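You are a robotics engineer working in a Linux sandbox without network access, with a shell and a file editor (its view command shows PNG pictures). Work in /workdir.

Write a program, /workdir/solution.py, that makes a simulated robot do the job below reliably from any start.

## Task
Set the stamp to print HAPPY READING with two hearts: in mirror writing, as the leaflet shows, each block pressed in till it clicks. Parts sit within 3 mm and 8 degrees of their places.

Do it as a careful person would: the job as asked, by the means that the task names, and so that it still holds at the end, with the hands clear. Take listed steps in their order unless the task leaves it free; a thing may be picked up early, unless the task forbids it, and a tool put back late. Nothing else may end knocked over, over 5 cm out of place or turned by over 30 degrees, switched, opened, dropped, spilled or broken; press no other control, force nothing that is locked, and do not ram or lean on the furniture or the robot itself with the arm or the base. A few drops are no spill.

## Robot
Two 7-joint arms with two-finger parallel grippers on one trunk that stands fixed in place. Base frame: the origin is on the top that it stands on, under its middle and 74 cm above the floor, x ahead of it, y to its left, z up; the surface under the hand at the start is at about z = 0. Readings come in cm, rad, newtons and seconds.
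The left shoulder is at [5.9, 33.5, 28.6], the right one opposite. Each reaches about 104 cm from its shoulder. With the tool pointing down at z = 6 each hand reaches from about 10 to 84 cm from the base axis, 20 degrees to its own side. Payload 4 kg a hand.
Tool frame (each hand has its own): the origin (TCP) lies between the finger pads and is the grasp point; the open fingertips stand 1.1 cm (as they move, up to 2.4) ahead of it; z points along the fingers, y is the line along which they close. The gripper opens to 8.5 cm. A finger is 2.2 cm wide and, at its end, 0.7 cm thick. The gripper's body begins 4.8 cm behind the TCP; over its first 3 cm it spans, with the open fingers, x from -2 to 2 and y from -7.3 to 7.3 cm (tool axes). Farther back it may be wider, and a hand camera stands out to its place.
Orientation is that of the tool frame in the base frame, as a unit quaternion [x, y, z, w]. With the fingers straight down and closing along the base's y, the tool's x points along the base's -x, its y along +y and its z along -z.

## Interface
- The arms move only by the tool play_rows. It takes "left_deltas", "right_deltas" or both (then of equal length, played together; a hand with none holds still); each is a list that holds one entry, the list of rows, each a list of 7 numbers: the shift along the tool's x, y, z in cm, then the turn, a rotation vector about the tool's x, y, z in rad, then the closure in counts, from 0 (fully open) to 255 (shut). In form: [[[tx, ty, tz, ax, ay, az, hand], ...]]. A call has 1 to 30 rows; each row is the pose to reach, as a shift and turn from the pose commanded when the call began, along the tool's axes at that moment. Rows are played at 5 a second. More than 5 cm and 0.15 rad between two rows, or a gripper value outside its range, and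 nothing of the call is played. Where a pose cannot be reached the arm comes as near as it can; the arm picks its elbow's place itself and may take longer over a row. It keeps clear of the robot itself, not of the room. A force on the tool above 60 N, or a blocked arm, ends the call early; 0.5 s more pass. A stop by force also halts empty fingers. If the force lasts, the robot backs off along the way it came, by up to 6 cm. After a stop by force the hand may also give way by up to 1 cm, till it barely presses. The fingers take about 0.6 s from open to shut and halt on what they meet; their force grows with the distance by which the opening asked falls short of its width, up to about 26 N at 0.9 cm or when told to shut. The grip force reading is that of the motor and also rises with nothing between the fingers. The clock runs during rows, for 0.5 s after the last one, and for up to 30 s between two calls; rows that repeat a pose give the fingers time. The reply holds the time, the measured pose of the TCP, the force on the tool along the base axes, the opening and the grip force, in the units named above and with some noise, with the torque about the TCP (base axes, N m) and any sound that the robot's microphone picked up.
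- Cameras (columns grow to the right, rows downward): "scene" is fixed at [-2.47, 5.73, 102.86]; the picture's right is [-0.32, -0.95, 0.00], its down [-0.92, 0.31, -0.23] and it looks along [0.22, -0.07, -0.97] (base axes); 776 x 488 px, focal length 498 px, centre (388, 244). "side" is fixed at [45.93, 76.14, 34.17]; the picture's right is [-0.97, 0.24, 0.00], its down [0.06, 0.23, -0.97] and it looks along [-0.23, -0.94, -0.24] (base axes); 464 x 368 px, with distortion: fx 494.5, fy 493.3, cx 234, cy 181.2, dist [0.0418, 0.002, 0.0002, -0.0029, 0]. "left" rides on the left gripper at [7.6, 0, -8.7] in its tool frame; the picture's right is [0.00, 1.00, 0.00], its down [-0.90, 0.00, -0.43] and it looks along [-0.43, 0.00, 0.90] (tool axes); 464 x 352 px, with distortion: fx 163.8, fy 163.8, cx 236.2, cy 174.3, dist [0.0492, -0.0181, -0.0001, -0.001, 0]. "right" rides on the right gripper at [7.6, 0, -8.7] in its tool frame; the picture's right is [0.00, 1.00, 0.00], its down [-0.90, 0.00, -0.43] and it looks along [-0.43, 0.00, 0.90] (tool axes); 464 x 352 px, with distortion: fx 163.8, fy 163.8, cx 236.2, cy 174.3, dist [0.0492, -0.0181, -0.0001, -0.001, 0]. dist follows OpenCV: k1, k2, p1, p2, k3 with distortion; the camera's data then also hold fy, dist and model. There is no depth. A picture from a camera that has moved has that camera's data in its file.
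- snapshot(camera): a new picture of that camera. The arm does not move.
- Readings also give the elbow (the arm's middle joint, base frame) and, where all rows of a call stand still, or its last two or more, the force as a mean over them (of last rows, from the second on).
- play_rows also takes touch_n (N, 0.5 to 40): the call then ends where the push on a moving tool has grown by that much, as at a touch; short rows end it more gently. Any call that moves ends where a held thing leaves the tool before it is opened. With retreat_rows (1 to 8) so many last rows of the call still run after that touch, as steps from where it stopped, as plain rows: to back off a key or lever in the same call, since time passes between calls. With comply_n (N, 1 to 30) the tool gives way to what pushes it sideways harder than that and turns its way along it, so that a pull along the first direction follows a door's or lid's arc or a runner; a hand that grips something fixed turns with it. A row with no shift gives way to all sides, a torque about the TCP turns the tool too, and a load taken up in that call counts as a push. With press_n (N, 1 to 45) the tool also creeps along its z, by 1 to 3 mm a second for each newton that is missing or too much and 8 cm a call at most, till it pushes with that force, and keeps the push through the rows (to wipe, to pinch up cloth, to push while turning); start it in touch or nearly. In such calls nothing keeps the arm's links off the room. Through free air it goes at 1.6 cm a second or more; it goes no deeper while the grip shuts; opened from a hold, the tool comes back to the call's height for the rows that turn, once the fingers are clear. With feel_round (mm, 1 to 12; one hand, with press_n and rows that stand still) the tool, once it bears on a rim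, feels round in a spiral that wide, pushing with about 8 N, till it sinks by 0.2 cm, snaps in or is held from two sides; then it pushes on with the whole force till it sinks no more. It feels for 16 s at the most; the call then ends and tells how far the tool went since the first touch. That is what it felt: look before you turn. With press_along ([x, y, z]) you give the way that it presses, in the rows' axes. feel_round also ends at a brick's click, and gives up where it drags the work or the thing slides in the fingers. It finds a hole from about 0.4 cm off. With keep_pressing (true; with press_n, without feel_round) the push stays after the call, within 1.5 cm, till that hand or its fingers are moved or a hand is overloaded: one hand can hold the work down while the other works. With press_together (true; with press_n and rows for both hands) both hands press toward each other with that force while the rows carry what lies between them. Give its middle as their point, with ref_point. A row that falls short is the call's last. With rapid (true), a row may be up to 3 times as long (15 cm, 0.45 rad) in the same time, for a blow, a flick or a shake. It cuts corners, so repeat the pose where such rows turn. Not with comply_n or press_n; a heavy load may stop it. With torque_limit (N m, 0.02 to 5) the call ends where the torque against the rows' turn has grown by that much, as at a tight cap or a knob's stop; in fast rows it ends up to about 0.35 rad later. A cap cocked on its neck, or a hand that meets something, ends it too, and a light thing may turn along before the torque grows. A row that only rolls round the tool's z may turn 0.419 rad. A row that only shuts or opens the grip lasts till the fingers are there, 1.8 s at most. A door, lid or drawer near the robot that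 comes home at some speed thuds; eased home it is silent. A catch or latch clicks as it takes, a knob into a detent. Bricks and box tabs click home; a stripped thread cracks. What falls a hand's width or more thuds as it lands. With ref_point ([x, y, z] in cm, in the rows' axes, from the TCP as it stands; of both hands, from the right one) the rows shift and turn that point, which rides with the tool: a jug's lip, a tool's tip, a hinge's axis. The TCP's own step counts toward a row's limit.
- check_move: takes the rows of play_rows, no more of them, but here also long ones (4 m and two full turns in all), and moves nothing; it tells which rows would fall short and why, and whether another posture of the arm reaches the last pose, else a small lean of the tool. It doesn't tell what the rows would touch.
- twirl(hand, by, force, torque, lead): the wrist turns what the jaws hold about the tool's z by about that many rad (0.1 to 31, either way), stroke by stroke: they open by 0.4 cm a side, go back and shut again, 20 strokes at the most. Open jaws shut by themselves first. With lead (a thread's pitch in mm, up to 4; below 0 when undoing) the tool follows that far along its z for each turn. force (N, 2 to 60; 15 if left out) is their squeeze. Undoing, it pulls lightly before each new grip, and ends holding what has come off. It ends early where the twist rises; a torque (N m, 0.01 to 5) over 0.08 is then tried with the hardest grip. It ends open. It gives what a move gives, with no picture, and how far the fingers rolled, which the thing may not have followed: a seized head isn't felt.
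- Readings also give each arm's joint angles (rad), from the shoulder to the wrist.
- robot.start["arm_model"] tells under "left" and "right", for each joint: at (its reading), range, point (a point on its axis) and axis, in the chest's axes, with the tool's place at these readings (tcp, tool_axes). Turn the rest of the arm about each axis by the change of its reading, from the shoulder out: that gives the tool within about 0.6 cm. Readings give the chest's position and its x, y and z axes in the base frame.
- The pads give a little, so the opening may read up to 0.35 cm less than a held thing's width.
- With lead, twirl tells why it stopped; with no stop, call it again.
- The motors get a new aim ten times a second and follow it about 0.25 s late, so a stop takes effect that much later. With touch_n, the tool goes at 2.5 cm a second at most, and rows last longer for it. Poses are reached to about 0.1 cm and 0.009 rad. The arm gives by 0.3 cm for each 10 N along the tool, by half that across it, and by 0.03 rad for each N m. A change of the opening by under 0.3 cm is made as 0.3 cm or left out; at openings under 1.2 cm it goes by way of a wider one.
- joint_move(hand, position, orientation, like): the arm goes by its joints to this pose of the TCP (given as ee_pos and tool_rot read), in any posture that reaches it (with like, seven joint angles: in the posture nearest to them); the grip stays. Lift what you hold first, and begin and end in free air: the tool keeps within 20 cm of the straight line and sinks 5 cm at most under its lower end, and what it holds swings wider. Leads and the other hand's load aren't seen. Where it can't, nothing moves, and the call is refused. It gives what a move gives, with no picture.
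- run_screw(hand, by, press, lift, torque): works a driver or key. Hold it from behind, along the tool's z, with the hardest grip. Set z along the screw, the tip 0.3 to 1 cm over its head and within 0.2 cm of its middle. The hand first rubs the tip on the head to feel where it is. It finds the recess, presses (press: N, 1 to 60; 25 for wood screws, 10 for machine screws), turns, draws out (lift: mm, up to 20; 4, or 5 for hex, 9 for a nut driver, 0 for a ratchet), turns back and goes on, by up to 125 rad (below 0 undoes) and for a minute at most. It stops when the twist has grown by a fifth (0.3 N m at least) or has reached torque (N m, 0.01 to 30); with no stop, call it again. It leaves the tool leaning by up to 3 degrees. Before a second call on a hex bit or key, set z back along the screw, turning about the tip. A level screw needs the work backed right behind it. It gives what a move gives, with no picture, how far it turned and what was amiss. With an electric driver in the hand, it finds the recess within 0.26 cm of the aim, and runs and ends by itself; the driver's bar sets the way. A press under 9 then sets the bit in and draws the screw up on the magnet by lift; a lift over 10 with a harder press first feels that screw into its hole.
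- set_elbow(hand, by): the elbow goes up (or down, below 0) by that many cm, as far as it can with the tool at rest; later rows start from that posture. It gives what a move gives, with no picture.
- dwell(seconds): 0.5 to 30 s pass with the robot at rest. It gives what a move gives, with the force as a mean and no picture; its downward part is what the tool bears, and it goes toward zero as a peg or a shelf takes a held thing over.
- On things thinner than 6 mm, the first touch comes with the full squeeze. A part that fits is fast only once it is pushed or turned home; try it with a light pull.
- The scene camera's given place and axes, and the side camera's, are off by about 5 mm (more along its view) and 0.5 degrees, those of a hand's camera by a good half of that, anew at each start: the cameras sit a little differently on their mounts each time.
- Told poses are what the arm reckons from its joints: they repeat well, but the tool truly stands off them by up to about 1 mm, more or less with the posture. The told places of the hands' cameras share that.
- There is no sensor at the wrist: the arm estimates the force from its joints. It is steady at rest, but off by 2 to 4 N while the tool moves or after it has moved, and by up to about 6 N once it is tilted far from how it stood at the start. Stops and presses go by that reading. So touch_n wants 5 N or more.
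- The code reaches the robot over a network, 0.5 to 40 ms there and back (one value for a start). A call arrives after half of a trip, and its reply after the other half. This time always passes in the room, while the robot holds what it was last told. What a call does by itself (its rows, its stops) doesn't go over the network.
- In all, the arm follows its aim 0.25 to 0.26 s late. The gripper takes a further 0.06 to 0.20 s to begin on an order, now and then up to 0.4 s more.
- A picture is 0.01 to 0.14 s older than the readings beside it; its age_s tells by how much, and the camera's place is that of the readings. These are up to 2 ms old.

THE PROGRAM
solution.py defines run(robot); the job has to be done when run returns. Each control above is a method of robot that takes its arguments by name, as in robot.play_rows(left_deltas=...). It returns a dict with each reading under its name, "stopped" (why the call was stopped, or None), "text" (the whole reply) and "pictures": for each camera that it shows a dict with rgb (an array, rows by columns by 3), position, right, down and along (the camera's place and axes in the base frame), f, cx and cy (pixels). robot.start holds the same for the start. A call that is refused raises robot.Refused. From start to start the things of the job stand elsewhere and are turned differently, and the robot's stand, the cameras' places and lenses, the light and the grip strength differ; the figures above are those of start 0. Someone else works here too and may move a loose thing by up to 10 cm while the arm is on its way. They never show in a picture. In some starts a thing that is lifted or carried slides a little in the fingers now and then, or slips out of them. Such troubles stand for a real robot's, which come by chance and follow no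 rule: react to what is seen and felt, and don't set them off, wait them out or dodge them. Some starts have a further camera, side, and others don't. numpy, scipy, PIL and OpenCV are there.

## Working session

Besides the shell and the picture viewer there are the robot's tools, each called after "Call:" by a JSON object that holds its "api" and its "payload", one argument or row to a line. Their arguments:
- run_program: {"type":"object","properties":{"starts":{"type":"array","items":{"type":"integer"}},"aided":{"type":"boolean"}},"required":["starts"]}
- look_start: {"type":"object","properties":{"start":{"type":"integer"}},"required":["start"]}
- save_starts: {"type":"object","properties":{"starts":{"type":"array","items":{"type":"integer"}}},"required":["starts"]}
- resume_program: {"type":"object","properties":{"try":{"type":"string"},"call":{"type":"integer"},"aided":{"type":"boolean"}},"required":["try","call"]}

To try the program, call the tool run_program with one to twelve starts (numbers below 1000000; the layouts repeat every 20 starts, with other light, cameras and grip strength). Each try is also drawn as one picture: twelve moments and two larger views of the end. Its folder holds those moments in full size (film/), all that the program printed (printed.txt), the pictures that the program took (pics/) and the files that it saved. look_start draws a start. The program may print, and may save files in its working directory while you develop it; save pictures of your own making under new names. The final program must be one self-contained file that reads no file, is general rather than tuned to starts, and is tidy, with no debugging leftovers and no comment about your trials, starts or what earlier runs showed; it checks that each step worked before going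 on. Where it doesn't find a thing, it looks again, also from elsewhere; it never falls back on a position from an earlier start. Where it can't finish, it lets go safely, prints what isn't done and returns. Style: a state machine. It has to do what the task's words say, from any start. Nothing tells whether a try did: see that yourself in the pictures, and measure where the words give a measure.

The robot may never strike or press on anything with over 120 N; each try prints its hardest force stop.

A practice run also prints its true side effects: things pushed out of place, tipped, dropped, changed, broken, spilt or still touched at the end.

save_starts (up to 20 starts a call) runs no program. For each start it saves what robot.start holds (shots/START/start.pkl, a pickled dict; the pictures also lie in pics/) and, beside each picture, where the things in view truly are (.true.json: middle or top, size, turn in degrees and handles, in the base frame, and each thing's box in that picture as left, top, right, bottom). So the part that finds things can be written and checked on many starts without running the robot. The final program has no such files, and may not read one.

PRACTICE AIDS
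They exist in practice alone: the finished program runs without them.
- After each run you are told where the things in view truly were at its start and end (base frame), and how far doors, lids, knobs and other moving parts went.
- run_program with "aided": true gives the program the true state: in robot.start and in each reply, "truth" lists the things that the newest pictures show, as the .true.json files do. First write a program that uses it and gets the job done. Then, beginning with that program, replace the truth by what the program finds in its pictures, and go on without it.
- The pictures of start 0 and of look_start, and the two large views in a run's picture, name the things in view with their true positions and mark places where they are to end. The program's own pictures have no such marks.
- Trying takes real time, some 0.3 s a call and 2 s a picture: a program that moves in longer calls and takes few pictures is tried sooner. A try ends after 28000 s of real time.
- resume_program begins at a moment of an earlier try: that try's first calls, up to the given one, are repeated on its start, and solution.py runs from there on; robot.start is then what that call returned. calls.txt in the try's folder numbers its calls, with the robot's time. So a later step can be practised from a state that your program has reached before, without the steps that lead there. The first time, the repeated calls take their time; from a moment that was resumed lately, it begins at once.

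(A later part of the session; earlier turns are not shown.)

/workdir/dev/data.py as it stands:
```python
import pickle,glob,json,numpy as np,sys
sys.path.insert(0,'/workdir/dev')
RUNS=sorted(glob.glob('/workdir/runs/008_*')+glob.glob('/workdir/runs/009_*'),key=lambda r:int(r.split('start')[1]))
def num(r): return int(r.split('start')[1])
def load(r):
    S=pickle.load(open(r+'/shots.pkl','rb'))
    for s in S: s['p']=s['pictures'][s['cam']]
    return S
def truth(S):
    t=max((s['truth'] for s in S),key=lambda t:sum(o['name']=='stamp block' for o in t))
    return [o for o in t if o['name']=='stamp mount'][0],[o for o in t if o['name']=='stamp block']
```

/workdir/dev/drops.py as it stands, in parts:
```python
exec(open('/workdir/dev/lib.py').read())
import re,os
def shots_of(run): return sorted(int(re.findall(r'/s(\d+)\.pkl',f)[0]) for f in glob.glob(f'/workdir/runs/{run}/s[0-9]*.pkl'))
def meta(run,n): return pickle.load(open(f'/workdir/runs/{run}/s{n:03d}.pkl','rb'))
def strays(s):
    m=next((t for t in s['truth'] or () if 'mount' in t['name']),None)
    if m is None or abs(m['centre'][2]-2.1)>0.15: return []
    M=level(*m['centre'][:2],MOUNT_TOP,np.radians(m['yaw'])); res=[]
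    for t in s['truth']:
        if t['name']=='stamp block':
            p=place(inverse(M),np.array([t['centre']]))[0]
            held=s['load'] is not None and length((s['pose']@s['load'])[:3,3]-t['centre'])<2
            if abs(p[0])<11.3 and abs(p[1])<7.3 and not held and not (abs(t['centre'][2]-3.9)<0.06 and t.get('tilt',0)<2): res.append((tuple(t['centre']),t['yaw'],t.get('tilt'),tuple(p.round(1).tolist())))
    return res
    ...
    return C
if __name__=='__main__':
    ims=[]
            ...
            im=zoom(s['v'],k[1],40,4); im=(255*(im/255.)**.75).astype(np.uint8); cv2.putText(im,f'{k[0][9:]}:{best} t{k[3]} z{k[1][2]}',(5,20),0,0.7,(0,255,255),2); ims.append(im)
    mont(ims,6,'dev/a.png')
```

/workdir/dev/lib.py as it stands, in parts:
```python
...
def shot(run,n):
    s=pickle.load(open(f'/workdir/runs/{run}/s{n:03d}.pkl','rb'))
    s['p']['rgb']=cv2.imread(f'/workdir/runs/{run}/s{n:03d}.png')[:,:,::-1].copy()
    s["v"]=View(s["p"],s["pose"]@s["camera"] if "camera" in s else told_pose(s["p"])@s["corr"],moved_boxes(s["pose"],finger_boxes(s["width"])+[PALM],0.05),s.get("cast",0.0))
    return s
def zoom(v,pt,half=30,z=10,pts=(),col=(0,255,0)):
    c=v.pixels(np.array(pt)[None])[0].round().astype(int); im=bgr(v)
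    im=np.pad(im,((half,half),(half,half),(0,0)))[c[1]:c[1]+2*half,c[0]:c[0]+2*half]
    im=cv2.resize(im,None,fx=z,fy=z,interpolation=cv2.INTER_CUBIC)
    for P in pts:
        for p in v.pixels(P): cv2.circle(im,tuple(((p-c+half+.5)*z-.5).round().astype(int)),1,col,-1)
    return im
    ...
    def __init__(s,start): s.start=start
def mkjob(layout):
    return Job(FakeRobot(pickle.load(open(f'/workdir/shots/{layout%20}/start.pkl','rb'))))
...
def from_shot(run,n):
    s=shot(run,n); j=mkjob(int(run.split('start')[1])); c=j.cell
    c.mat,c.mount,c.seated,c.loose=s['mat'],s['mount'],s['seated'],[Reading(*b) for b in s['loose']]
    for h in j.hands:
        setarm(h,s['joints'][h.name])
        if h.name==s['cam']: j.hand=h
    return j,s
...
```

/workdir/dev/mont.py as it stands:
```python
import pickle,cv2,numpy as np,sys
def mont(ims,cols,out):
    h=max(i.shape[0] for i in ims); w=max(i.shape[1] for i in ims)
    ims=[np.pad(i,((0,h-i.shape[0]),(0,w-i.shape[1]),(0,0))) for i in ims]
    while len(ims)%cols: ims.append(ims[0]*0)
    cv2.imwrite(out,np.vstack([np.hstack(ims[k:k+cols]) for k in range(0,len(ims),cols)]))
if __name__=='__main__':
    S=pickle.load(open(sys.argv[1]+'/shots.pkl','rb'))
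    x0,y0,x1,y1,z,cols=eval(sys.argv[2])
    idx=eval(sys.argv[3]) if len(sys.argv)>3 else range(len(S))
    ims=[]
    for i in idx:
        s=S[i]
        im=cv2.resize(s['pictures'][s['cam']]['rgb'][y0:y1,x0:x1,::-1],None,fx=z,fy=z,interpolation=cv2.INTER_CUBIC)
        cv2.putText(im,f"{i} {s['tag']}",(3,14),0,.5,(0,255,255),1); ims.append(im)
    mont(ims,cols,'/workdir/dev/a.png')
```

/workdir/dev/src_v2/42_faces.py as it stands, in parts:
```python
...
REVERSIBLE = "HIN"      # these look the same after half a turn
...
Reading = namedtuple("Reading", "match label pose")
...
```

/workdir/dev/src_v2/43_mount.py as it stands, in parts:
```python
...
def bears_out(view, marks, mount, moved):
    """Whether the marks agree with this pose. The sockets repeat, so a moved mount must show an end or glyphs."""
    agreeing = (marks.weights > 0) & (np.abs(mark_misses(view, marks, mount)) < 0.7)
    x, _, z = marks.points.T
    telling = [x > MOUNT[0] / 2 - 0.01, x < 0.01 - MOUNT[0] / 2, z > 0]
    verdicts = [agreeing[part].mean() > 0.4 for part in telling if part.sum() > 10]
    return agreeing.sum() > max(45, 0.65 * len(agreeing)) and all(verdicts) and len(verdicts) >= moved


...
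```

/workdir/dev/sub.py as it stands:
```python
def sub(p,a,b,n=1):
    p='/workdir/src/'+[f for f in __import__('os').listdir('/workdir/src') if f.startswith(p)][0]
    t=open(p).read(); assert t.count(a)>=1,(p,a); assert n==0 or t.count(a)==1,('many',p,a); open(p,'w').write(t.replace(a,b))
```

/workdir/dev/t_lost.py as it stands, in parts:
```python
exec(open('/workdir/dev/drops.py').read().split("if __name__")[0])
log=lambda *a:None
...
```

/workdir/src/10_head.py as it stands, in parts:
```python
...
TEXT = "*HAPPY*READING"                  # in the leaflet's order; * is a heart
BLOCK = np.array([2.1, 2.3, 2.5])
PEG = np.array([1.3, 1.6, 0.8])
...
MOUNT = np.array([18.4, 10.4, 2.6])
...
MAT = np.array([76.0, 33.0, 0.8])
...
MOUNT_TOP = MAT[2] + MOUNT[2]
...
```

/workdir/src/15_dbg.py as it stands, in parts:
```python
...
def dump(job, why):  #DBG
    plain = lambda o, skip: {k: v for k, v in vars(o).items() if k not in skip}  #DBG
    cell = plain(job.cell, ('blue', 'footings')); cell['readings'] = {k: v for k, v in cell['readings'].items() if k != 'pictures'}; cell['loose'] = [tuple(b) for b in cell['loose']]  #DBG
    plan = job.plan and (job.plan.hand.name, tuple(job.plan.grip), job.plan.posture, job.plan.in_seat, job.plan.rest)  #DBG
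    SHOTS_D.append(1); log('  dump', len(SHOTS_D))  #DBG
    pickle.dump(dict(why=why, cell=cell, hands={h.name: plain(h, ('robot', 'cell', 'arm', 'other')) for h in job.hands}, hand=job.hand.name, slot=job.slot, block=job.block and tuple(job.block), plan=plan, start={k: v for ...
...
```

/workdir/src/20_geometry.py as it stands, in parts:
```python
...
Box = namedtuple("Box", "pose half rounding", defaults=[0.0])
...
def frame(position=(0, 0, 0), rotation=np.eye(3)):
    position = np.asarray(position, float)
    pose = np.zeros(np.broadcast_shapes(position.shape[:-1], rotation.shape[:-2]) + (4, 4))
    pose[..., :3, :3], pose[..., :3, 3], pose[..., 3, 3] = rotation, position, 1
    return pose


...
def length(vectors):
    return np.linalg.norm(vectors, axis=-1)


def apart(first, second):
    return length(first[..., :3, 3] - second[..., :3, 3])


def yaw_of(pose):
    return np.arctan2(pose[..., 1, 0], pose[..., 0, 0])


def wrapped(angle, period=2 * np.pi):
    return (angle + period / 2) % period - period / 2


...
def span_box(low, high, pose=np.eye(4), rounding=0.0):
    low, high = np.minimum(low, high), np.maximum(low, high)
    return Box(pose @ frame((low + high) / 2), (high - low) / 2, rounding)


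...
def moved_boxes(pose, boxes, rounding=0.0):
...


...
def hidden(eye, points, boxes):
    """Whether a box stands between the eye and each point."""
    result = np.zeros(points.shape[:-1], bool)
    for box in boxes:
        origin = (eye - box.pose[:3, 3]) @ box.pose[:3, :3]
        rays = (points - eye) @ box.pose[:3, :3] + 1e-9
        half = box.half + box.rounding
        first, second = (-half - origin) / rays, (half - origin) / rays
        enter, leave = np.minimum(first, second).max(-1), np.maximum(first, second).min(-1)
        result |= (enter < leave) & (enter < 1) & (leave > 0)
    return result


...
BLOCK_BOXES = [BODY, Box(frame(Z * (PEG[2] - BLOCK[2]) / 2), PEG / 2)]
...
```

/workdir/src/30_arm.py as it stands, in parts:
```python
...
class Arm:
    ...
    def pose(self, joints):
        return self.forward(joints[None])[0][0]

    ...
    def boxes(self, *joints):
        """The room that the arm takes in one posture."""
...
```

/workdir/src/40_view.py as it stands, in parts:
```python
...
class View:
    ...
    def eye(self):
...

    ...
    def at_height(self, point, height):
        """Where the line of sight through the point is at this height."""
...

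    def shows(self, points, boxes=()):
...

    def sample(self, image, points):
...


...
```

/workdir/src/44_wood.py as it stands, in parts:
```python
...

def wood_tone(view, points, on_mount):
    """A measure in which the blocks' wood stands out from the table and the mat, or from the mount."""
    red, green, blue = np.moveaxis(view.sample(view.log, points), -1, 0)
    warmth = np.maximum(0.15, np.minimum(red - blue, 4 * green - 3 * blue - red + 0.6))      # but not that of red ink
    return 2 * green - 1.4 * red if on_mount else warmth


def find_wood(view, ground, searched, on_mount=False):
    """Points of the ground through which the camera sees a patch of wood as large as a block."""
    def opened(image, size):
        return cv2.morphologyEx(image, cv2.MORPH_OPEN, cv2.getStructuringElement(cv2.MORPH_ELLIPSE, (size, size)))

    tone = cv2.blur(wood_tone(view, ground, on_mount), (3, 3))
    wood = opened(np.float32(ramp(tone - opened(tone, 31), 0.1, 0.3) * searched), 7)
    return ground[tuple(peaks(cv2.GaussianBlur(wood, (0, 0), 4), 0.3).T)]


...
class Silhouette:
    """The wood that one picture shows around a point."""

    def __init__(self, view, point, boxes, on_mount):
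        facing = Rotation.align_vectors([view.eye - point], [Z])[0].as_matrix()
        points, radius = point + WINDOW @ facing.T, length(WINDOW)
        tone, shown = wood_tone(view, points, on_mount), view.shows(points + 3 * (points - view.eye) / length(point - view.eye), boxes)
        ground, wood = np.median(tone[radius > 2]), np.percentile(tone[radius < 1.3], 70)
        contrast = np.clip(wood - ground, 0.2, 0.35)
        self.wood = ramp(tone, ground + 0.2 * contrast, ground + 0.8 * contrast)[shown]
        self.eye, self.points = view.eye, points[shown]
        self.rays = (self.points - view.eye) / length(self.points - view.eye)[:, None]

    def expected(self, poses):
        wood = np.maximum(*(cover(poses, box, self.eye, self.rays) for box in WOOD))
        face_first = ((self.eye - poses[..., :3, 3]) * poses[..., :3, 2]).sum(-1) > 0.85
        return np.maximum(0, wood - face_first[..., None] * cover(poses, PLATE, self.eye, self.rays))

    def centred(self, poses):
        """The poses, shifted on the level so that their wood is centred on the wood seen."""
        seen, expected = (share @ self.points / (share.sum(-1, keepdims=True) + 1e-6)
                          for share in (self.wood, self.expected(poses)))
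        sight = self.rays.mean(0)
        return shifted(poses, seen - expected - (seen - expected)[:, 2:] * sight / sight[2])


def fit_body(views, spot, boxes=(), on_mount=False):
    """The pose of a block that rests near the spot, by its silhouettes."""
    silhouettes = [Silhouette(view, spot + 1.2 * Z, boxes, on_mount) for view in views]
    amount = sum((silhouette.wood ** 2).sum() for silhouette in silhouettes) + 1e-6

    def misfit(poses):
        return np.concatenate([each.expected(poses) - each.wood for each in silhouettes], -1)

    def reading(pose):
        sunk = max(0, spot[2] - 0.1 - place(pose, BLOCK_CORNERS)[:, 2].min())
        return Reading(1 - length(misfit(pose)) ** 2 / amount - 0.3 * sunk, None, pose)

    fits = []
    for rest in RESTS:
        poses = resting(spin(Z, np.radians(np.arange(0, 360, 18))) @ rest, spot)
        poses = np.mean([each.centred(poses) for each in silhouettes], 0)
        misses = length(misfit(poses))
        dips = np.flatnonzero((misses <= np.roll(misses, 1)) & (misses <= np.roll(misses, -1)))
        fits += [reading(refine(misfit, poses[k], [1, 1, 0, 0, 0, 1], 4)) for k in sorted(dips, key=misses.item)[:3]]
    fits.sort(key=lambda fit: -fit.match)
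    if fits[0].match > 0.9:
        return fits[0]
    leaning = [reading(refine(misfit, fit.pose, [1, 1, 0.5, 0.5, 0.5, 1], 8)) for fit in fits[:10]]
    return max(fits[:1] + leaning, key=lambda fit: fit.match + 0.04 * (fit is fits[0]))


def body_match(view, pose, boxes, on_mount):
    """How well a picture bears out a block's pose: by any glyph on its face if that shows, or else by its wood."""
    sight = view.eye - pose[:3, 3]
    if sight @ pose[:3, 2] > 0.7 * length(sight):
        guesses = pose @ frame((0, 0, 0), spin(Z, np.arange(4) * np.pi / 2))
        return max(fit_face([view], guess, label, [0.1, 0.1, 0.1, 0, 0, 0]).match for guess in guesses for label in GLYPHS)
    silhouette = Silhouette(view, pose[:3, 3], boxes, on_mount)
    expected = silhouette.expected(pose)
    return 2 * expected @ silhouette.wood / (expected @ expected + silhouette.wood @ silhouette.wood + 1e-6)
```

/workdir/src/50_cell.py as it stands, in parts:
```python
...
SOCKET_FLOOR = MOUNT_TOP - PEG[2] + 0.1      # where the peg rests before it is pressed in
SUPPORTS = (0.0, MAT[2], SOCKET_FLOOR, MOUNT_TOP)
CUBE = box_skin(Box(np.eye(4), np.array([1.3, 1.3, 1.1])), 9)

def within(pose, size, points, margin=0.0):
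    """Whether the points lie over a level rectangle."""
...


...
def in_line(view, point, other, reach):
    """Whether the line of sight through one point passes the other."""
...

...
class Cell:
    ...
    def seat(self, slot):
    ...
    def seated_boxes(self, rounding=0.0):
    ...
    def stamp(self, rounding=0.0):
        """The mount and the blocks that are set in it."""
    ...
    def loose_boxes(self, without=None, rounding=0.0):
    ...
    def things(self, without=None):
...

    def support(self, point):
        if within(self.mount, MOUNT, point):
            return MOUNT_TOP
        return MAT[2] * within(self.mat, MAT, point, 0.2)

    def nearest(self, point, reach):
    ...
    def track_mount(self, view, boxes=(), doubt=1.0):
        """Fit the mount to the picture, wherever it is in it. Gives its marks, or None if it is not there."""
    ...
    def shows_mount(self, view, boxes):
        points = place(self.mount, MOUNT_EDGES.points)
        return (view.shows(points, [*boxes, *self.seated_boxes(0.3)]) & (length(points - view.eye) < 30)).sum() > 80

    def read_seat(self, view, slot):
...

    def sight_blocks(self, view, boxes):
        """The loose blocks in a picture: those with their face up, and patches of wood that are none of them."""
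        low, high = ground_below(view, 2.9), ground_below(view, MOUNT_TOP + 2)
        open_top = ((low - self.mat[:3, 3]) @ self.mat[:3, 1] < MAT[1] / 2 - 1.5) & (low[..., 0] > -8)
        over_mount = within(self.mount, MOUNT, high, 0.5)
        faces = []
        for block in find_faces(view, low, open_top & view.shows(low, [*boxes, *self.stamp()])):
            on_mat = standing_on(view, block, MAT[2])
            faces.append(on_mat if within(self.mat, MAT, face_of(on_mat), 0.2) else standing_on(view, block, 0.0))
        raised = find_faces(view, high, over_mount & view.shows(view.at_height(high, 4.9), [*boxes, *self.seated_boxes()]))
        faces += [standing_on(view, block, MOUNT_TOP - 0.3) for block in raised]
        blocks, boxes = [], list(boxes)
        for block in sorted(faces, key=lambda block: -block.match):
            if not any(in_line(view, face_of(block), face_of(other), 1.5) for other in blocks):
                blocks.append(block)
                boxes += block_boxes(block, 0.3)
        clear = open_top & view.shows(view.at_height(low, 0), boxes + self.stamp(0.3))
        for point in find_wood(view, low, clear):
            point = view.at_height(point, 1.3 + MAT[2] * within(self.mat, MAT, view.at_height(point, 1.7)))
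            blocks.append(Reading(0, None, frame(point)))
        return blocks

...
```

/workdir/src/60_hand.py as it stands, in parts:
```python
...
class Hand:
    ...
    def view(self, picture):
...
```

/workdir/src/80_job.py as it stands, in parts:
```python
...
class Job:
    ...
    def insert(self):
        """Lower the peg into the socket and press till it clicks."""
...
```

```bash
cd /workdir && cp -r src dev/src_v3 && cat > /tmp/e.py <<'E'
import sys; sys.path.insert(0,'/workdir/dev')
from sub import sub
# ---- wood
sub('44','''def wood_tone(view, points, on_mount):
    """A measure in which the blocks' wood stands out from the table and the mat, or from the mount."""
    red, green, blue = np.moveaxis(view.sample(view.log, points), -1, 0)
    warmth = np.maximum(0.15, np.minimum(red - blue, 4 * green - 3 * blue - red + 0.6))      # but not that of red ink
    return 2 * green - 1.4 * red if on_mount else warmth


def find_wood(view, ground, searched, on_mount=False):''','''def wood_tone(view, points):
    """The blocks' wood is warmer than the table and the mat, and yellower than the mount and the red ink."""
    red, green, blue = np.moveaxis(view.sample(view.log, points), -1, 0)
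    return np.maximum(0.15, np.minimum(red - blue, 2.5 * (green - blue - 1.5 * (red - green)) + 0.72))


def find_wood(view, ground, searched):''')
sub('44','wood_tone(view, ground, on_mount)','wood_tone(view, ground)')
sub('44','''    """The wood that one picture shows around a point."""

    def __init__(self, view, point, boxes, on_mount):''','''    """The wood that one picture shows around a point, where it is clear of other things."""

    def __init__(self, view, point, clear):''')
sub('44','''        tone, shown = wood_tone(view, points, on_mount), view.shows(points + 3 * (points - view.eye) / length(point - view.eye), boxes)
''','''        tone, shown = wood_tone(view, points), clear(view, points)
''')
sub('44','def fit_body(views, spot, boxes=(), on_mount=False):','def fit_body(views, spot, clear):')
sub('44','Silhouette(view, spot + 1.2 * Z, boxes, on_mount)','Silhouette(view, spot + 1.2 * Z, clear)')
sub('44','def body_match(view, pose, boxes, on_mount):','def body_match(view, pose, clear):')
sub('44','Silhouette(view, pose[:3, 3], boxes, on_mount)','Silhouette(view, pose[:3, 3], clear)')
# ---- mount check
sub('43','''    return agreeing.sum() > max(45, 0.65 * len(agreeing)) and all(verdicts) and len(verdicts) >= moved''',
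'''    in_step = verdicts and all(verdicts) if moved else any(verdicts) or not verdicts
    return in_step and agreeing.sum() > max(45, 0.65 * len(agreeing))''')
sub('50','''        return (view.shows(points, [*boxes, *self.seated_boxes(0.3)]) & (length(points - view.eye) < 30)).sum() > 80
''','''        near = length(points - view.eye) < min(30, 2.8 * (view.eye[2] - MOUNT_TOP))
        return (near & view.shows(points, [*boxes, *self.seated_boxes(0.3)])).sum() > 80
''')
# ---- cell
sub('50','''SUPPORTS = (0.0, MAT[2], SOCKET_FLOOR, MOUNT_TOP)
''','''STAMP_TOP = MOUNT_TOP + BLOCK[2] - PEG[2]
SUPPORTS = (0.0, MAT[2], SOCKET_FLOOR, MOUNT_TOP)
SEATED_PLATE = span_box((-1.13, -1.0, 1.1), (1.13, 1.0, 1.15))
''')
sub('50','''    def support(self, point):
        if within(self.mount, MOUNT, point):
            return MOUNT_TOP
        return MAT[2] * within(self.mat, MAT, point, 0.2)
''','''    def can_rest(self, spot):
        """Whether a block can rest at about this spot on the table, the mat, the mount or the seated blocks."""
        tops = {0.0: [(self.mat, 2 * MAT)], MAT[2]: [(self.mat, MAT)], MOUNT_TOP: [(self.mount, MOUNT)],
                STAMP_TOP: [(self.seat(slot), BLOCK) for slot in self.seated]}
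        return (any(within(*top, spot, 0.8) for top in tops[spot[2]])
                and not any(within(*top, spot, -0.5) for height in tops if height > spot[2] for top in tops[height]))

    def resting_spots(self, sightings):
        """Where a block may rest that these views show at these points, from the table upward."""
        spots = [np.append(np.mean([view.at_height(point, height + 1.25) for view, point in sightings], 0)[:2], height)
                 for height in (0.0, MAT[2], MOUNT_TOP, STAMP_TOP)]
        return [spot for spot in spots if self.can_rest(spot)] or spots[1:2]

    def socket_of(self, block):
        """The socket that a block sits in, if it is the one for it and the block is turned the right way."""
        for slot, label in enumerate(TEXT):
            turn = wrapped(yaw_of(block.pose) - yaw_of(self.mount), np.pi if label in REVERSIBLE else 2 * np.pi)
            if block.label == label and apart(block.pose, self.seat(slot)) < 0.25 and abs(turn) < 0.1:
                return slot
        return None
''')
sub('50','''    def sight_blocks(self, view, boxes):''','''    def shows_seated_wood(self, view, points):
        plates = [Box(self.seat(slot) @ SEATED_PLATE.pose, SEATED_PLATE.half) for slot in self.seated]
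        return hidden(view.eye, points, self.seated_boxes(0.25)) & ~hidden(view.eye, points, plates)

    def clear_of_others(self, block, view, points):
        """Where a picture shows the points around a block with nothing before them and no other wood behind."""
        away = (points - view.eye) / length(points - view.eye)[..., None]
        return (view.shows(points + 3 * away, self.loose_boxes(block, 0.15)) & view.shows(points - away, self.stamp(0.1))
                & ~self.shows_seated_wood(view, points + 3 * away))

    def sight_blocks(self, view, boxes=()):''')
sub('50','''        open_top = ((low - self.mat[:3, 3]) @ self.mat[:3, 1] < MAT[1] / 2 - 1.5) & (low[..., 0] > -8)
''','''        open_top = within(self.mat @ frame((0, -12.5, 0)), np.array([108, 55]), low) & (low[..., 0] > -8)
''')
sub('50','''        clear = open_top & view.shows(view.at_height(low, 0), boxes + self.stamp(0.3))
        for point in find_wood(view, low, clear):
            point = view.at_height(point, 1.3 + MAT[2] * within(self.mat, MAT, view.at_height(point, 1.7)))
            blocks.append(Reading(0, None, frame(point)))
''','''        beyond = view.at_height(low, 0)
        for point in find_wood(view, low, open_top & view.shows(beyond, boxes) & ~self.shows_seated_wood(view, beyond)):
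            spots = self.resting_spots([(view, point)])
            blocks.append(Reading(0, None, frame(min(spots, key=lambda spot: abs(spot[2] - MOUNT_TOP)) + 1.25 * Z)))
''')
E
python3 /tmp/e.py
cat > dev/t_sight.py <<'E'
exec(open('/workdir/dev/drops.py').read().split("if __name__")[0])
log=lambda *a:None
from multiprocessing import Pool
def one(a):
    run,n=a; m=meta(run,n)
    if m['mount'] is None or not m['truth'] or 'cast' not in m or n<7: return
    mt=[t for t in m['truth'] if 'mount' in t['name']]
    if mt and (abs(mt[0]['centre'][2]-2.1)>0.15 or length(np.array(mt[0]['centre'][:2])-m['mount'][:2,3])>0.6): return
    if run=='016_start16' and n>66: return
    j,s=from_shot(run,n); c=j.cell; v=s['v']; v.blinds+=c.footings+j.hand.other.arm.boxes(*j.hand.other.joints)
    held=[] if s['load'] is None else moved_boxes(s['pose']@s['load'],BLOCK_BOXES,0.3)
    if c.shows_mount(v,held): c.track_mount(v,held)
    seen=c.sight_blocks(v,held)
    T=[t for t in s['truth'] if t['name']=='stamp block' and not any(length(c.seat(k)[:3,3]-t['centre'])<0.5 for k in c.seated) and not (held and length(held[0].pose[:3,3]-t['centre'])<2)]
    out=[]
    for b in seen:
        if not any(in_line(v,b.pose[:3,3],np.array(t['centre']),2.0) for t in T): out.append(('FP',run,n,b.label,b.pose[:3,3],length(v.eye-b.pose[:3,3])))
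    for t in T:
        p=np.array(t['centre']); sg=v.eye-p
        if v.shows(p+CUBE,[*held,*c.stamp(-0.3)]).all() and length(sg)<30 and sg[2]>0.72*length(sg):
            hit=[b for b in seen if in_line(v,b.pose[:3,3],p,1.5)]
            out.append(('ok' if hit else 'MISS',run,n,t.get('tilt'),p,length(sg),hit and length(hit[0].pose[:3,3]-p)))
    return out,c.mount_is_lost
if __name__=='__main__':
    runs=sorted(os.path.basename(r) for r in glob.glob('/workdir/runs/'+sys.argv[1]))
    with Pool(2) as p: R=[r for r in p.map(one,[(run,n) for run in runs for n in shots_of(run) if n<210 or n>6000],8) if r]
    print(len(R),'lost',sum(r[1] for r in R)); R=[x for r in R for x in r[0]]; pickle.dump(R,open('/tmp/sight.pkl','wb'))
    print(Counter((r[0],r[3] if r[0]!='FP' else '',bool(r[4][2]>3)) for r in R))
    bad=[r for r in R if r[0]!='ok']; ims=[]
    for r in bad[:70]: print(*r)
    for r in bad[::max(1,len(bad)//32)][:32]:
        try: im=zoom(shot(r[1],r[2])['v'],r[4],28,4)
        except Exception: continue
        im=(255*(im/255.)**.75).astype(np.uint8); cv2.circle(im,(114,114),4,(0,255,0),1); cv2.putText(im,f'{r[0]} {r[1][2]}_{r[1][9:]}:{r[2]}',(5,20),0,0.6,(0,255,255),2); ims.append(im)
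    if ims: mont(ims,8,'dev/a.png')
E
time timeout 550 python3 dev/t_sight.py '01[56]_*'
```

```text
real	9m10.013s
user	0m0.769s
sys	0m0.074s
```

View /workdir/dev/a.png

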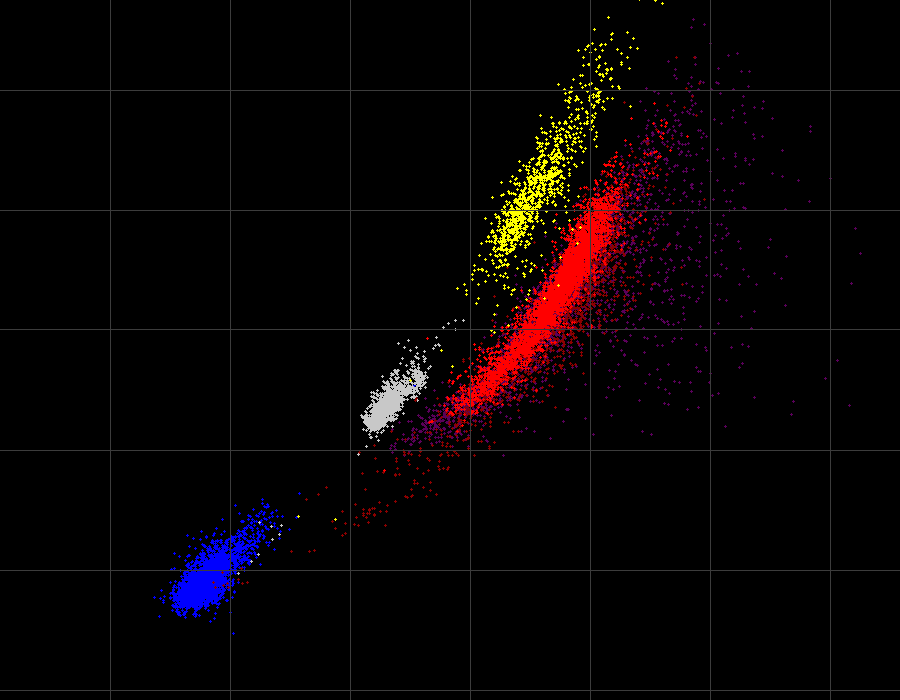

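```bash
cd /workdir && pkill -f t_sight; cat > /tmp/a.py <<'E'
exec(open('/workdir/dev/t_sight.py').read().split("if __name__=='__main__':\n    runs")[0])
import cProfile,pstats
pr=cProfile.Profile(); pr.enable()
for n in (20,60,100,110,146): 
    t=time.time(); r=one(('016_start11',n)); print(n,time.time()-t,len(r[0]))
pr.disable(); pstats.Stats(pr).sort_stats('cumtime').print_stats(14)
E
OMP_NUM_THREADS=1 OPENBLAS_NUM_THREADS=1 timeout 100 python3 /tmp/a.py | cut -c1-140
```

```text
20 0.8336246013641357 2
60 1.0008606910705566 3
100 0.4216940402984619 1
110 1.0901894569396973 2
146 0.7185745239257812 3
         471391 function calls (471285 primitive calls) in 4.064 seconds

   Ordered by: cumulative time
   List reduced from 432 to 14 due to restriction <14>

   ncalls  tottime  percall  cumtime  percall filename:lineno(function)
        5    0.003    0.001    4.064    0.813 <string>:4(one)
        5    0.003    0.001    3.649    0.730 /workdir/src/50_cell.py:177(sight_blocks)
      432    0.797    0.002    3.076    0.007 /workdir/src/20_geometry.py:114(hidden)
      422    0.016    0.000    3.056    0.007 /workdir/src/40_view.py:72(shows)
    40012    2.334    0.000    2.334    0.000 {method 'reduce' of 'numpy.ufunc' objects}
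    15235    0.006    0.000    1.152    0.000 {method 'max' of 'numpy.ndarray' objects}
    12040    0.005    0.000    1.138    0.000 {method 'min' of 'numpy.ndarray' objects}
       10    0.011    0.001    1.019    0.102 /workdir/src/42_faces.py:118(find_faces)
      301    0.004    0.000    0.901    0.003 /workdir/src/42_faces.py:73(fit_face)
      290    0.030    0.000    0.345    0.001 /workdir/src/42_faces.py:52(refine)
     1740    0.019    0.000    0.231    0.000 /workdir/src/42_faces.py:79(misfits)
        5    0.000    0.000    0.231    0.046 /workdir/src/50_cell.py:139(track_mount)
```

```bash
cd /workdir && cat > /tmp/e.py <<'E'
import sys; sys.path.insert(0,'/workdir/dev')
from sub import sub
sub('20','''    result = np.zeros(points.shape[:-1], bool)
    for box in boxes:
        origin = (eye - box.pose[:3, 3]) @ box.pose[:3, :3]
        rays = (points - eye) @ box.pose[:3, :3] + 1e-9
        half = box.half + box.rounding
        first, second = (-half - origin) / rays, (half - origin) / rays
        enter, leave = np.minimum(first, second).max(-1), np.maximum(first, second).min(-1)
        result |= (enter < leave) & (enter < 1) & (leave > 0)
    return result
''','''    sights = np.float32(points - eye).reshape(-1, 3).T
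    result = np.zeros(sights.shape[1], bool)
    for box in boxes:
        rates = 1 / (np.float32(box.pose[:3, :3].T) @ sights + 1e-9)
        middle = np.float32((box.pose[:3, 3] - eye) @ box.pose[:3, :3])[:, None] * rates
        half = np.float32(box.half + box.rounding)[:, None] * np.abs(rates)
        enter, leave = (middle - half).max(0), (middle + half).min(0)
        result |= (enter < leave) & (enter < 1) & (leave > 0)
    return result.reshape(points.shape[:-1])
''')
E
python3 /tmp/e.py; export OMP_NUM_THREADS=1 OPENBLAS_NUM_THREADS=1; timeout 100 python3 /tmp/a.py | head -5;  time timeout 500 python3 dev/t_sight.py '01[56]_*'
```

```text
20 0.35103678703308105 2
60 0.34366703033447266 3
100 0.1354827880859375 1
110 0.28026771545410156 2
146 0.2465808391571045 3
real	8m20.077s
user	0m0.602s
sys	0m0.065s
```

View /workdir/dev/a.png

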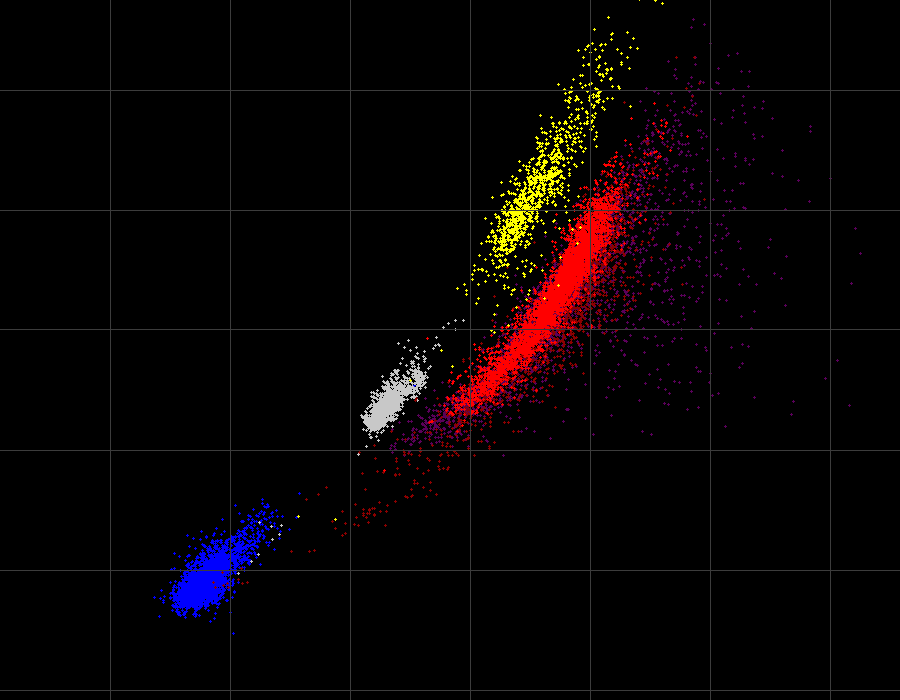

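```bash
cd /workdir && pkill -f t_sight; sed -i '1i import os; os.environ["OMP_NUM_THREADS"]=os.environ["OPENBLAS_NUM_THREADS"]="1"; import cv2; cv2.setNumThreads(0)' dev/lib.py; time timeout 70 python3 dev/t_sight.py '016_start11' | cut -c1-150
```

```text
200 lost 0
Counter({('ok', 0, False): 215, ('ok', 90, False): 87, ('ok', 90, True): 25, ('ok', 180, True): 18, ('MISS', 90, False): 16, ('FP', '', False): 5, ('F
MISS 016_start11 16 90 [39.8 -8.   2. ] 20.74763866392237 []
FP 016_start11 18 * [22.764 -8.598  2.05 ] 26.557835506004444
FP 016_start11 21 * [ 19.577 -14.83    2.05 ] 17.490033615072758
MISS 016_start11 24 90 [39.8 -8.   2. ] 15.521693311684546 []
FP 016_start11 25 None [ 31.009 -11.321   4.65 ] 17.338877869874555
MISS 016_start11 25 90 [39.8 -8.   2. ] 15.36640850333942 []
FP 016_start11 29 * [ 19.244 -14.774   2.05 ] 14.758188731590028
FP 016_start11 35 * [35.412 17.066  2.05 ] 14.710664578517306
MISS 016_start11 42 90 [37.4 -9.1  1.9] 15.296453915429801 []
MISS 016_start11 54 90 [39.8 -8.   2. ] 15.919625080686295 []
MISS 016_start11 63 90 [39.8 -8.   2. ] 20.40615138031009 []
MISS 016_start11 69 90 [30.3 -7.9  4.6] 20.83416981385052 []
FP 016_start11 70 None [27.712 -2.697  4.65 ] 29.657933495269397
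MISS 016_start11 70 90 [37.4 -9.1  1.9] 22.644178150529143 []
MISS 016_start11 71 90 [39.8 -8.   2. ] 25.853463519511863 []
MISS 016_start11 73 90 [39.8 -8.   2. ] 15.240346239016043 []
MISS 016_start11 74 90 [39.8 -8.   2. ] 15.901278936365925 []
MISS 016_start11 76 90 [37.4 -9.1  1.9] 28.799995393492246 []
MISS 016_start11 78 90 [39.8 -8.   2. ] 15.842436019344738 []
MISS 016_start11 79 90 [37.4 -9.1  1.9] 15.978310899836638 []
FP 016_start11 80 None [28.339 -8.692  4.65 ] 33.3067984007518
MISS 016_start11 82 90 [39.8 -8.   2. ] 14.463580783864765 []
MISS 016_start11 83 90 [39.8 -8.   2. ] 16.227095093077146 []
MISS 016_start11 86 90 [39.8 -8.   2. ] 15.83419151301697 []
FP 016_start11 95 None [ 40.375 -10.159   2.05 ] 27.237389528795994
MISS 016_start11 147 90 [30.3 -7.9  4.6] 15.977321987197774 []
FP 016_start11 196 None [30.003 -2.163  4.65 ] 34.68787339404423
real	0m22.144s
user	0m41.214s
sys	0m1.144s
```

```bash
cd /workdir && time timeout 300 python3 dev/t_sight.py '01[56]_*' | cut -c1-400 | grep -v "^MISS 016_start11\|^FP 016_start11" | awk '{if($1=="MISS"||$1=="FP"){$NF="";print substr($0,1,75)} else print}'
```

```text
real	5m0.082s
user	1m41.956s
sys	0m18.581s
```

View /workdir/dev/a.png

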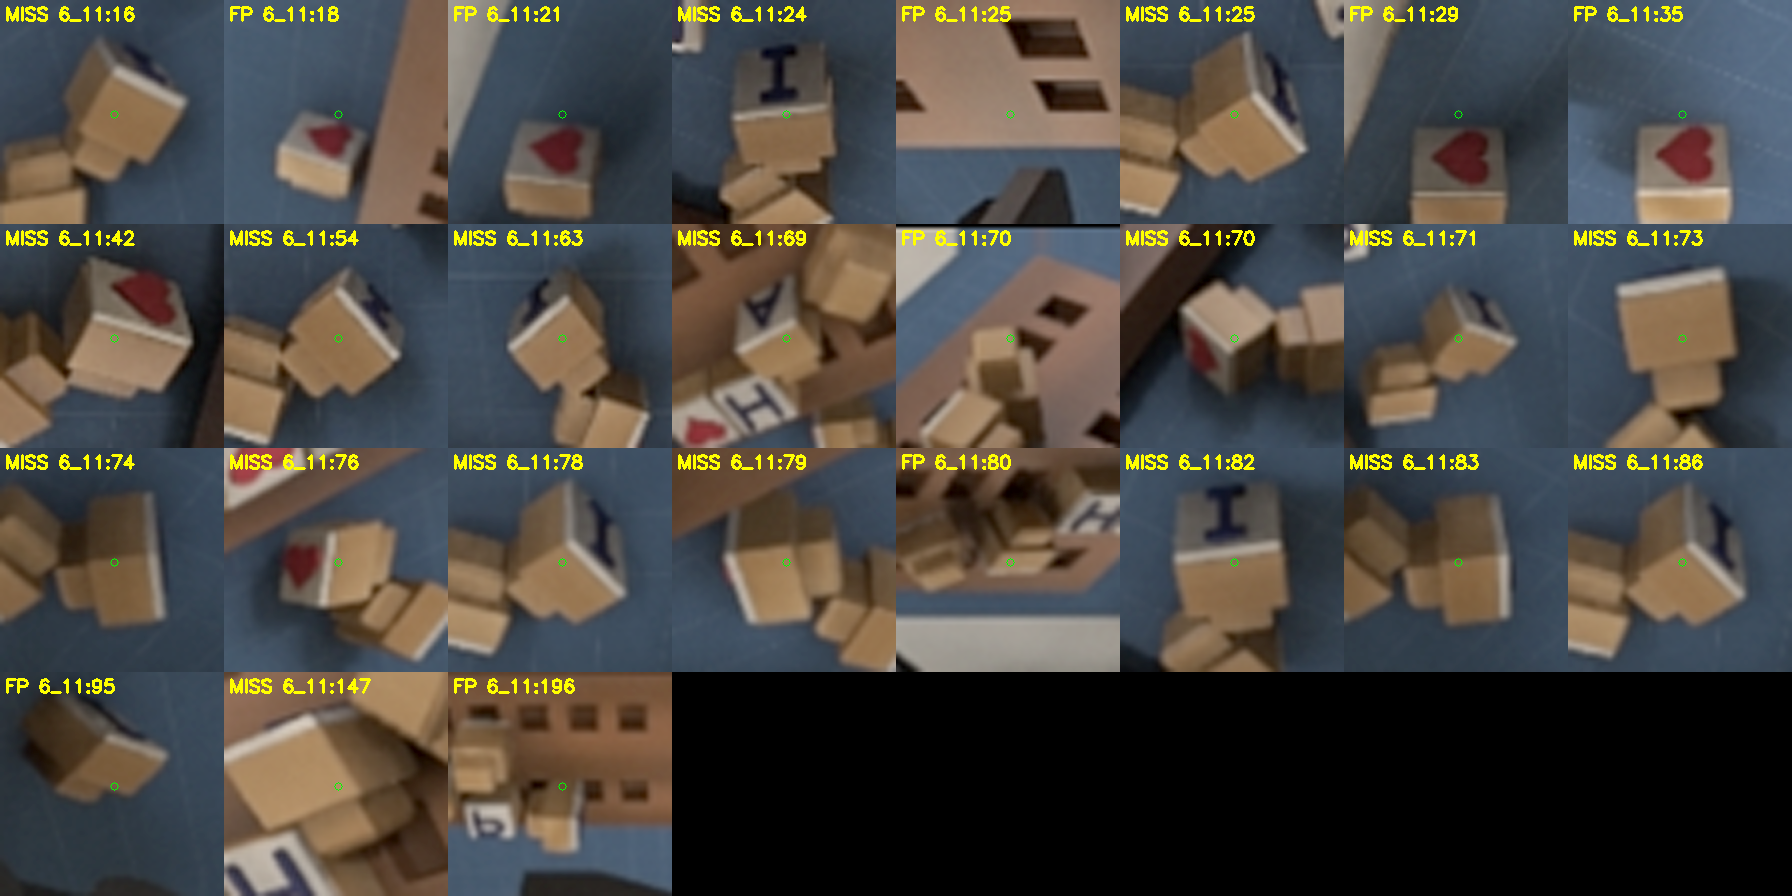

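```bash
cd /workdir && pkill -f t_sight; free -m | head -2; dmesg 2>/dev/null | tail -3; cat > /tmp/a.py <<'E'
import faulthandler; faulthandler.enable()
exec(open('/workdir/dev/t_sight.py').read().split("if __name__=='__main__':\n    runs")[0])
import resource
R=[]
for run in sorted(os.path.basename(r) for r in glob.glob('/workdir/runs/'+sys.argv[1])):
    for n in shots_of(run):
        if n<210 or n>6000:
            faulthandler.dump_traceback_later(20,exit=True)
            R.append(one((run,n)))
    print(run,len(R),resource.getrusage(0).ru_maxrss//1000,flush=True)
E
(timeout 200 python3 /tmp/a.py '015_*' 2>&1 | tail -14) & timeout 200 python3 /tmp/a.py '016_*' 2>&1 | tail -14; wait
```

```text
               total        used        free      shared  buff/cache   available
Mem:            3984         322        3708          13         155        3661
016_start11 207 796
016_start13 417 1514
Timeout (0:00:20)!
Thread 0x00007ff7acab7780 (most recent call first):
  File "/workdir/src/42_faces.py", line 121 in find_faces
  File "/workdir/src/50_cell.py", line 183 in sight_blocks
  File "<string>", line 13 in one
  File "/tmp/a.py", line 9 in <module>
015_start1 107 467
015_start2 236 878
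015_start4 353 1249
015_start5 457 1578
Timeout (0:00:20)!
Thread 0x00007fc310b47780 (most recent call first):
  File "/workdir/src/42_faces.py", line 60 in refine
  File "/workdir/src/42_faces.py", line 83 in fit_face
  File "/workdir/src/42_faces.py", line 140 in find_faces
  File "/workdir/src/50_cell.py", line 183 in sight_blocks
  File "<string>", line 13 in one
  File "/tmp/a.py", line 9 in <module>
```

```bash
cd /workdir && sed -i 's/^def mkjob(layout):/def mkjob(layout):\n    CELL.clear()/' dev/lib.py && sed -i 's/    bad=\[r for r in R if r\[0\]!=.ok.\]; ims=\[\]/    bad=[r for r in R if r[0]!="ok" and (len(sys.argv)<3 or r[1]!="016_start11")]; ims=[]/; s/    for r in bad\[:70\]: print(\*r)/    print(Counter((r[0],r[1]) for r in bad))/' dev/t_sight.py && time timeout 280 python3 dev/t_sight.py '01[56]_*' x
```

```text
1345 lost 0
Counter({('ok', 0, False): 1202, ('ok', 90, False): 237, ('ok', 90, True): 49, ('FP', '', True): 32, ('ok', 180, True): 29, ('MISS', 90, False): 22, ('ok', 180, False): 21, ('FP', '', False): 12, ('ok', 0, True): 12, ('ok', 32, True): 7, ('MISS', 90, True): 2, ('MISS', 0, False): 2})
Counter({('FP', '015_start4'): 23, ('MISS', '015_start2'): 6, ('FP', '015_start2'): 5, ('FP', '016_start15'): 3, ('FP', '015_start5'): 2, ('FP', '015_start6'): 2, ('MISS', '016_start13'): 1, ('MISS', '016_start16'): 1})
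real	2m4.349s
user	4m2.857s
sys	0m1.306s
```

View /workdir/dev/a.png

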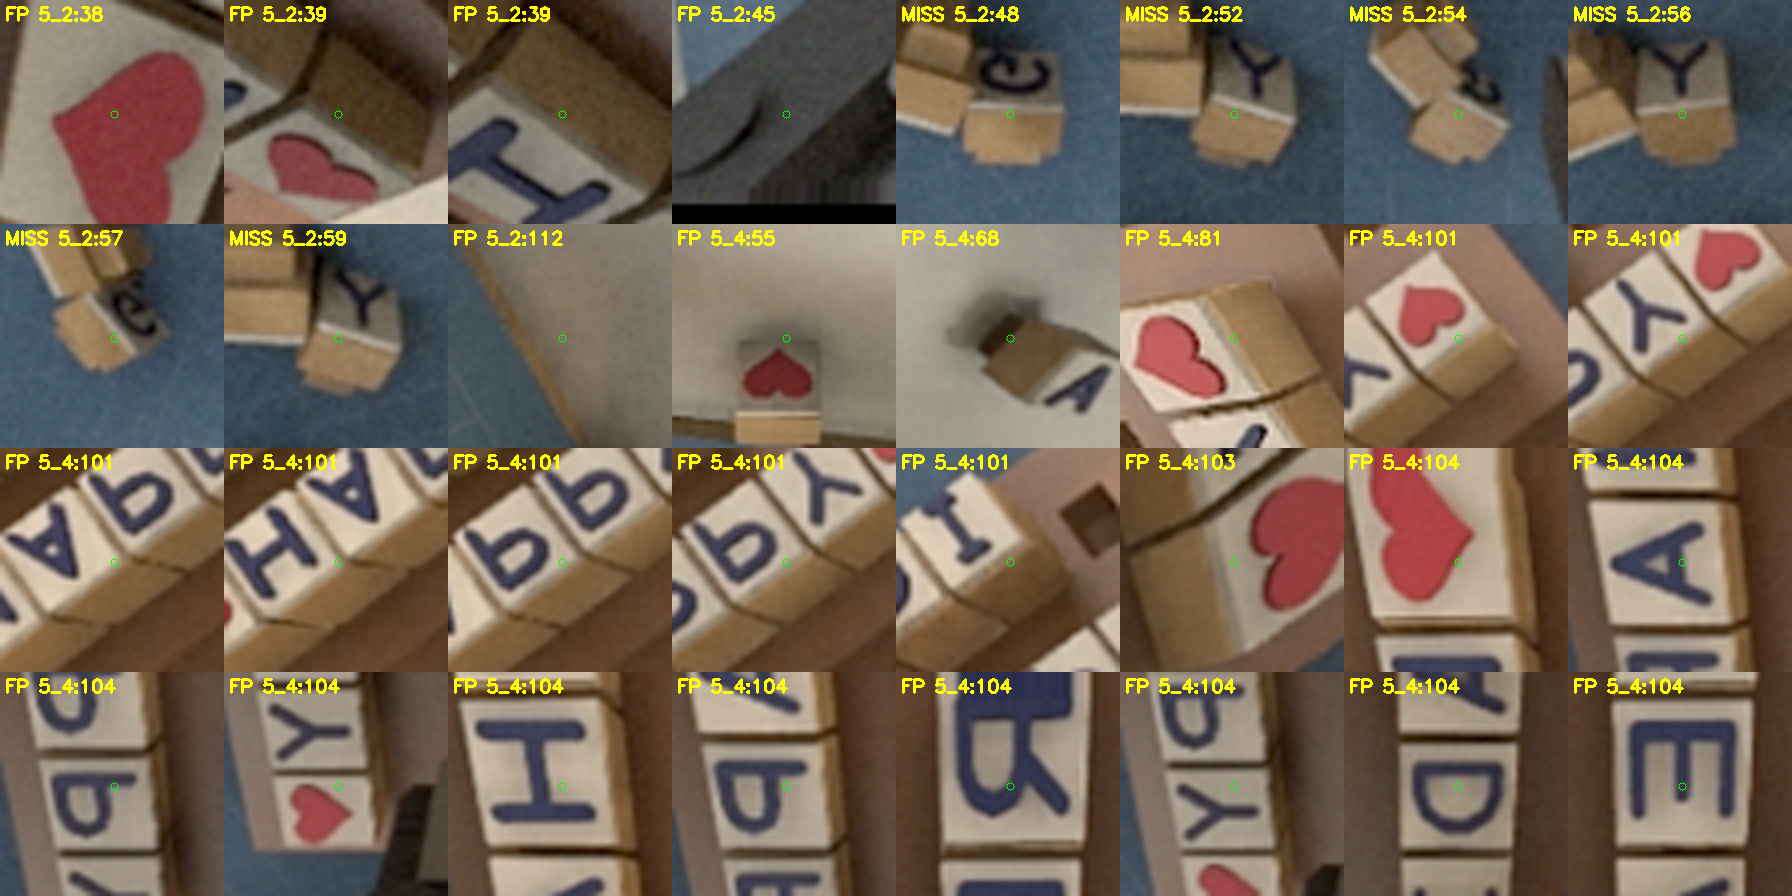

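```bash
cd /workdir && cat > /tmp/a.py <<'E'
exec(open('/workdir/dev/drops.py').read().split("if __name__")[0])
R=pickle.load(open('/tmp/sight.pkl','rb'))
for run,n in sorted({(r[1],r[2]) for r in R if r[0]=='FP' and r[4][2]>3}):
    j,s=from_shot(run,n); c=j.cell; v=s['v']
    held=[] if s['load'] is None else moved_boxes(s['pose']@s['load'],BLOCK_BOXES,0.3)
    log=lambda *a:None
    m0=c.mount; sh=c.shows_mount(v,held)
    if sh: c.track_mount(v,held)
    mt=[t for t in s['truth'] if 'mount' in t['name']]
    print(run,n,'eye',v.eye,sh,m0[:3,3],c.mount[:3,3],mt and mt[0]['centre'],len(c.seated),[(r[3],round(float(r[4][2]),2)) for r in R if r[0]=='FP' and r[1:3]==(run,n)][:3])
E
python3 /tmp/a.py; grep -n -A8 "shot 100" runs/015_start4/log.txt | cut -c1-120
```

```text
015_start2 38 eye [22.771 -5.2   13.391] False [27.344 -2.443  3.191] [27.344 -2.443  3.191] [27.2, -2.4, 2.1] 5 [('*', 4.35)]
015_start2 39 eye [ 27.339 -14.159  11.158] False [27.344 -2.443  3.191] [27.344 -2.443  3.191] [27.2, -2.4, 2.1] 5 [('*', 4.35), ('H', 4.35)]
015_start4 81 eye [32.781  0.632 17.123] True [ 34.443 -19.585   3.249] [ 34.376 -19.606   3.23 ] [34.4, -19.3, 2.1] 9 [('*', 4.35)]
015_start4 101 eye [32.157 -0.387 19.831] True [ 34.462 -19.392   3.382] [ 34.655 -19.334   3.187] [34.4, -19.4, 2.1] 12 [('*', 4.35), ('Y', 4.35), ('A', 4.35)]
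015_start4 103 eye [36.929 -5.406 17.597] False [ 34.655 -19.334   3.187] [ 34.655 -19.334   3.187] [34.4, -19.4, 2.1] 12 [('*', 4.35)]
015_start4 104 eye [ 36.146 -22.202  18.031] False [ 34.655 -19.334   3.187] [ 34.655 -19.334   3.187] [34.4, -19.4, 2.1] 12 [('*', 4.35), ('A', 4.35), ('P', 4.35)]
015_start6 11 eye [ 30.629 -29.101  18.054] True [ 27.933 -14.828   3.354] [ 27.881 -14.653   3.397] [28.0, -14.7, 2.1] 0 [('*', 4.35)]
015_start6 13 eye [ 30.53  -28.99   17.991] True [ 27.851 -14.663   3.367] [ 27.845 -14.658   3.359] [28.0, -14.7, 2.1] 1 [('A', 4.35)]
016_start11 25 eye [38.015  1.57  13.889] True [29.438 -5.533  3.404] [29.462 -5.55   3.406] [29.5, -5.5, 2.1] 0 [(None, 4.65)]
016_start11 70 eye [ 45.048 -22.256  18.669] True [29.516 -5.557  3.398] [29.454 -5.419  3.39 ] [29.5, -5.5, 2.1] 2 [(None, 4.65)]
016_start11 80 eye [51.051  9.508 20.844] True [29.485 -5.526  3.388] [29.463 -5.557  3.428] [29.5, -5.5, 2.1] 2 [(None, 4.65)]
016_start11 196 eye [ 2.393  3.512 24.867] False [29.472 -5.299  3.329] [29.472 -5.299  3.329] [29.6, -5.6, 2.1] 3 [(None, 4.65)]
016_start15 130 eye [ 6.067 19.444 24.691] False [28.157 -0.672  3.383] [28.157 -0.672  3.383] [28.1, -0.6, 2.1] 6 [('*', 4.35)]
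016_start15 165 eye [15.725  8.785 16.071] True [28.133 -0.648  3.433] [28.144 -0.605  3.415] [28.1, -0.6, 2.1] 6 [('*', 4.35)]
538: 678.6   shot 100
539- 678.6   near 0.91 [0.05 0.   0.   0.   0.   0.  ] z 1.25
540- 678.6 grasp left 12
541- 683.3   width 2.07 off [-0.03 -0.03  0.05  0.   -0.    0.  ]
542- 684.0 carry left 12
543- 684.0 put_down left 12
544- 687.7   shot 101
545- 691.4   put [33.    0.5   2.05] short 0.03 push 1.3
546- 693.2 inspect left 12
```

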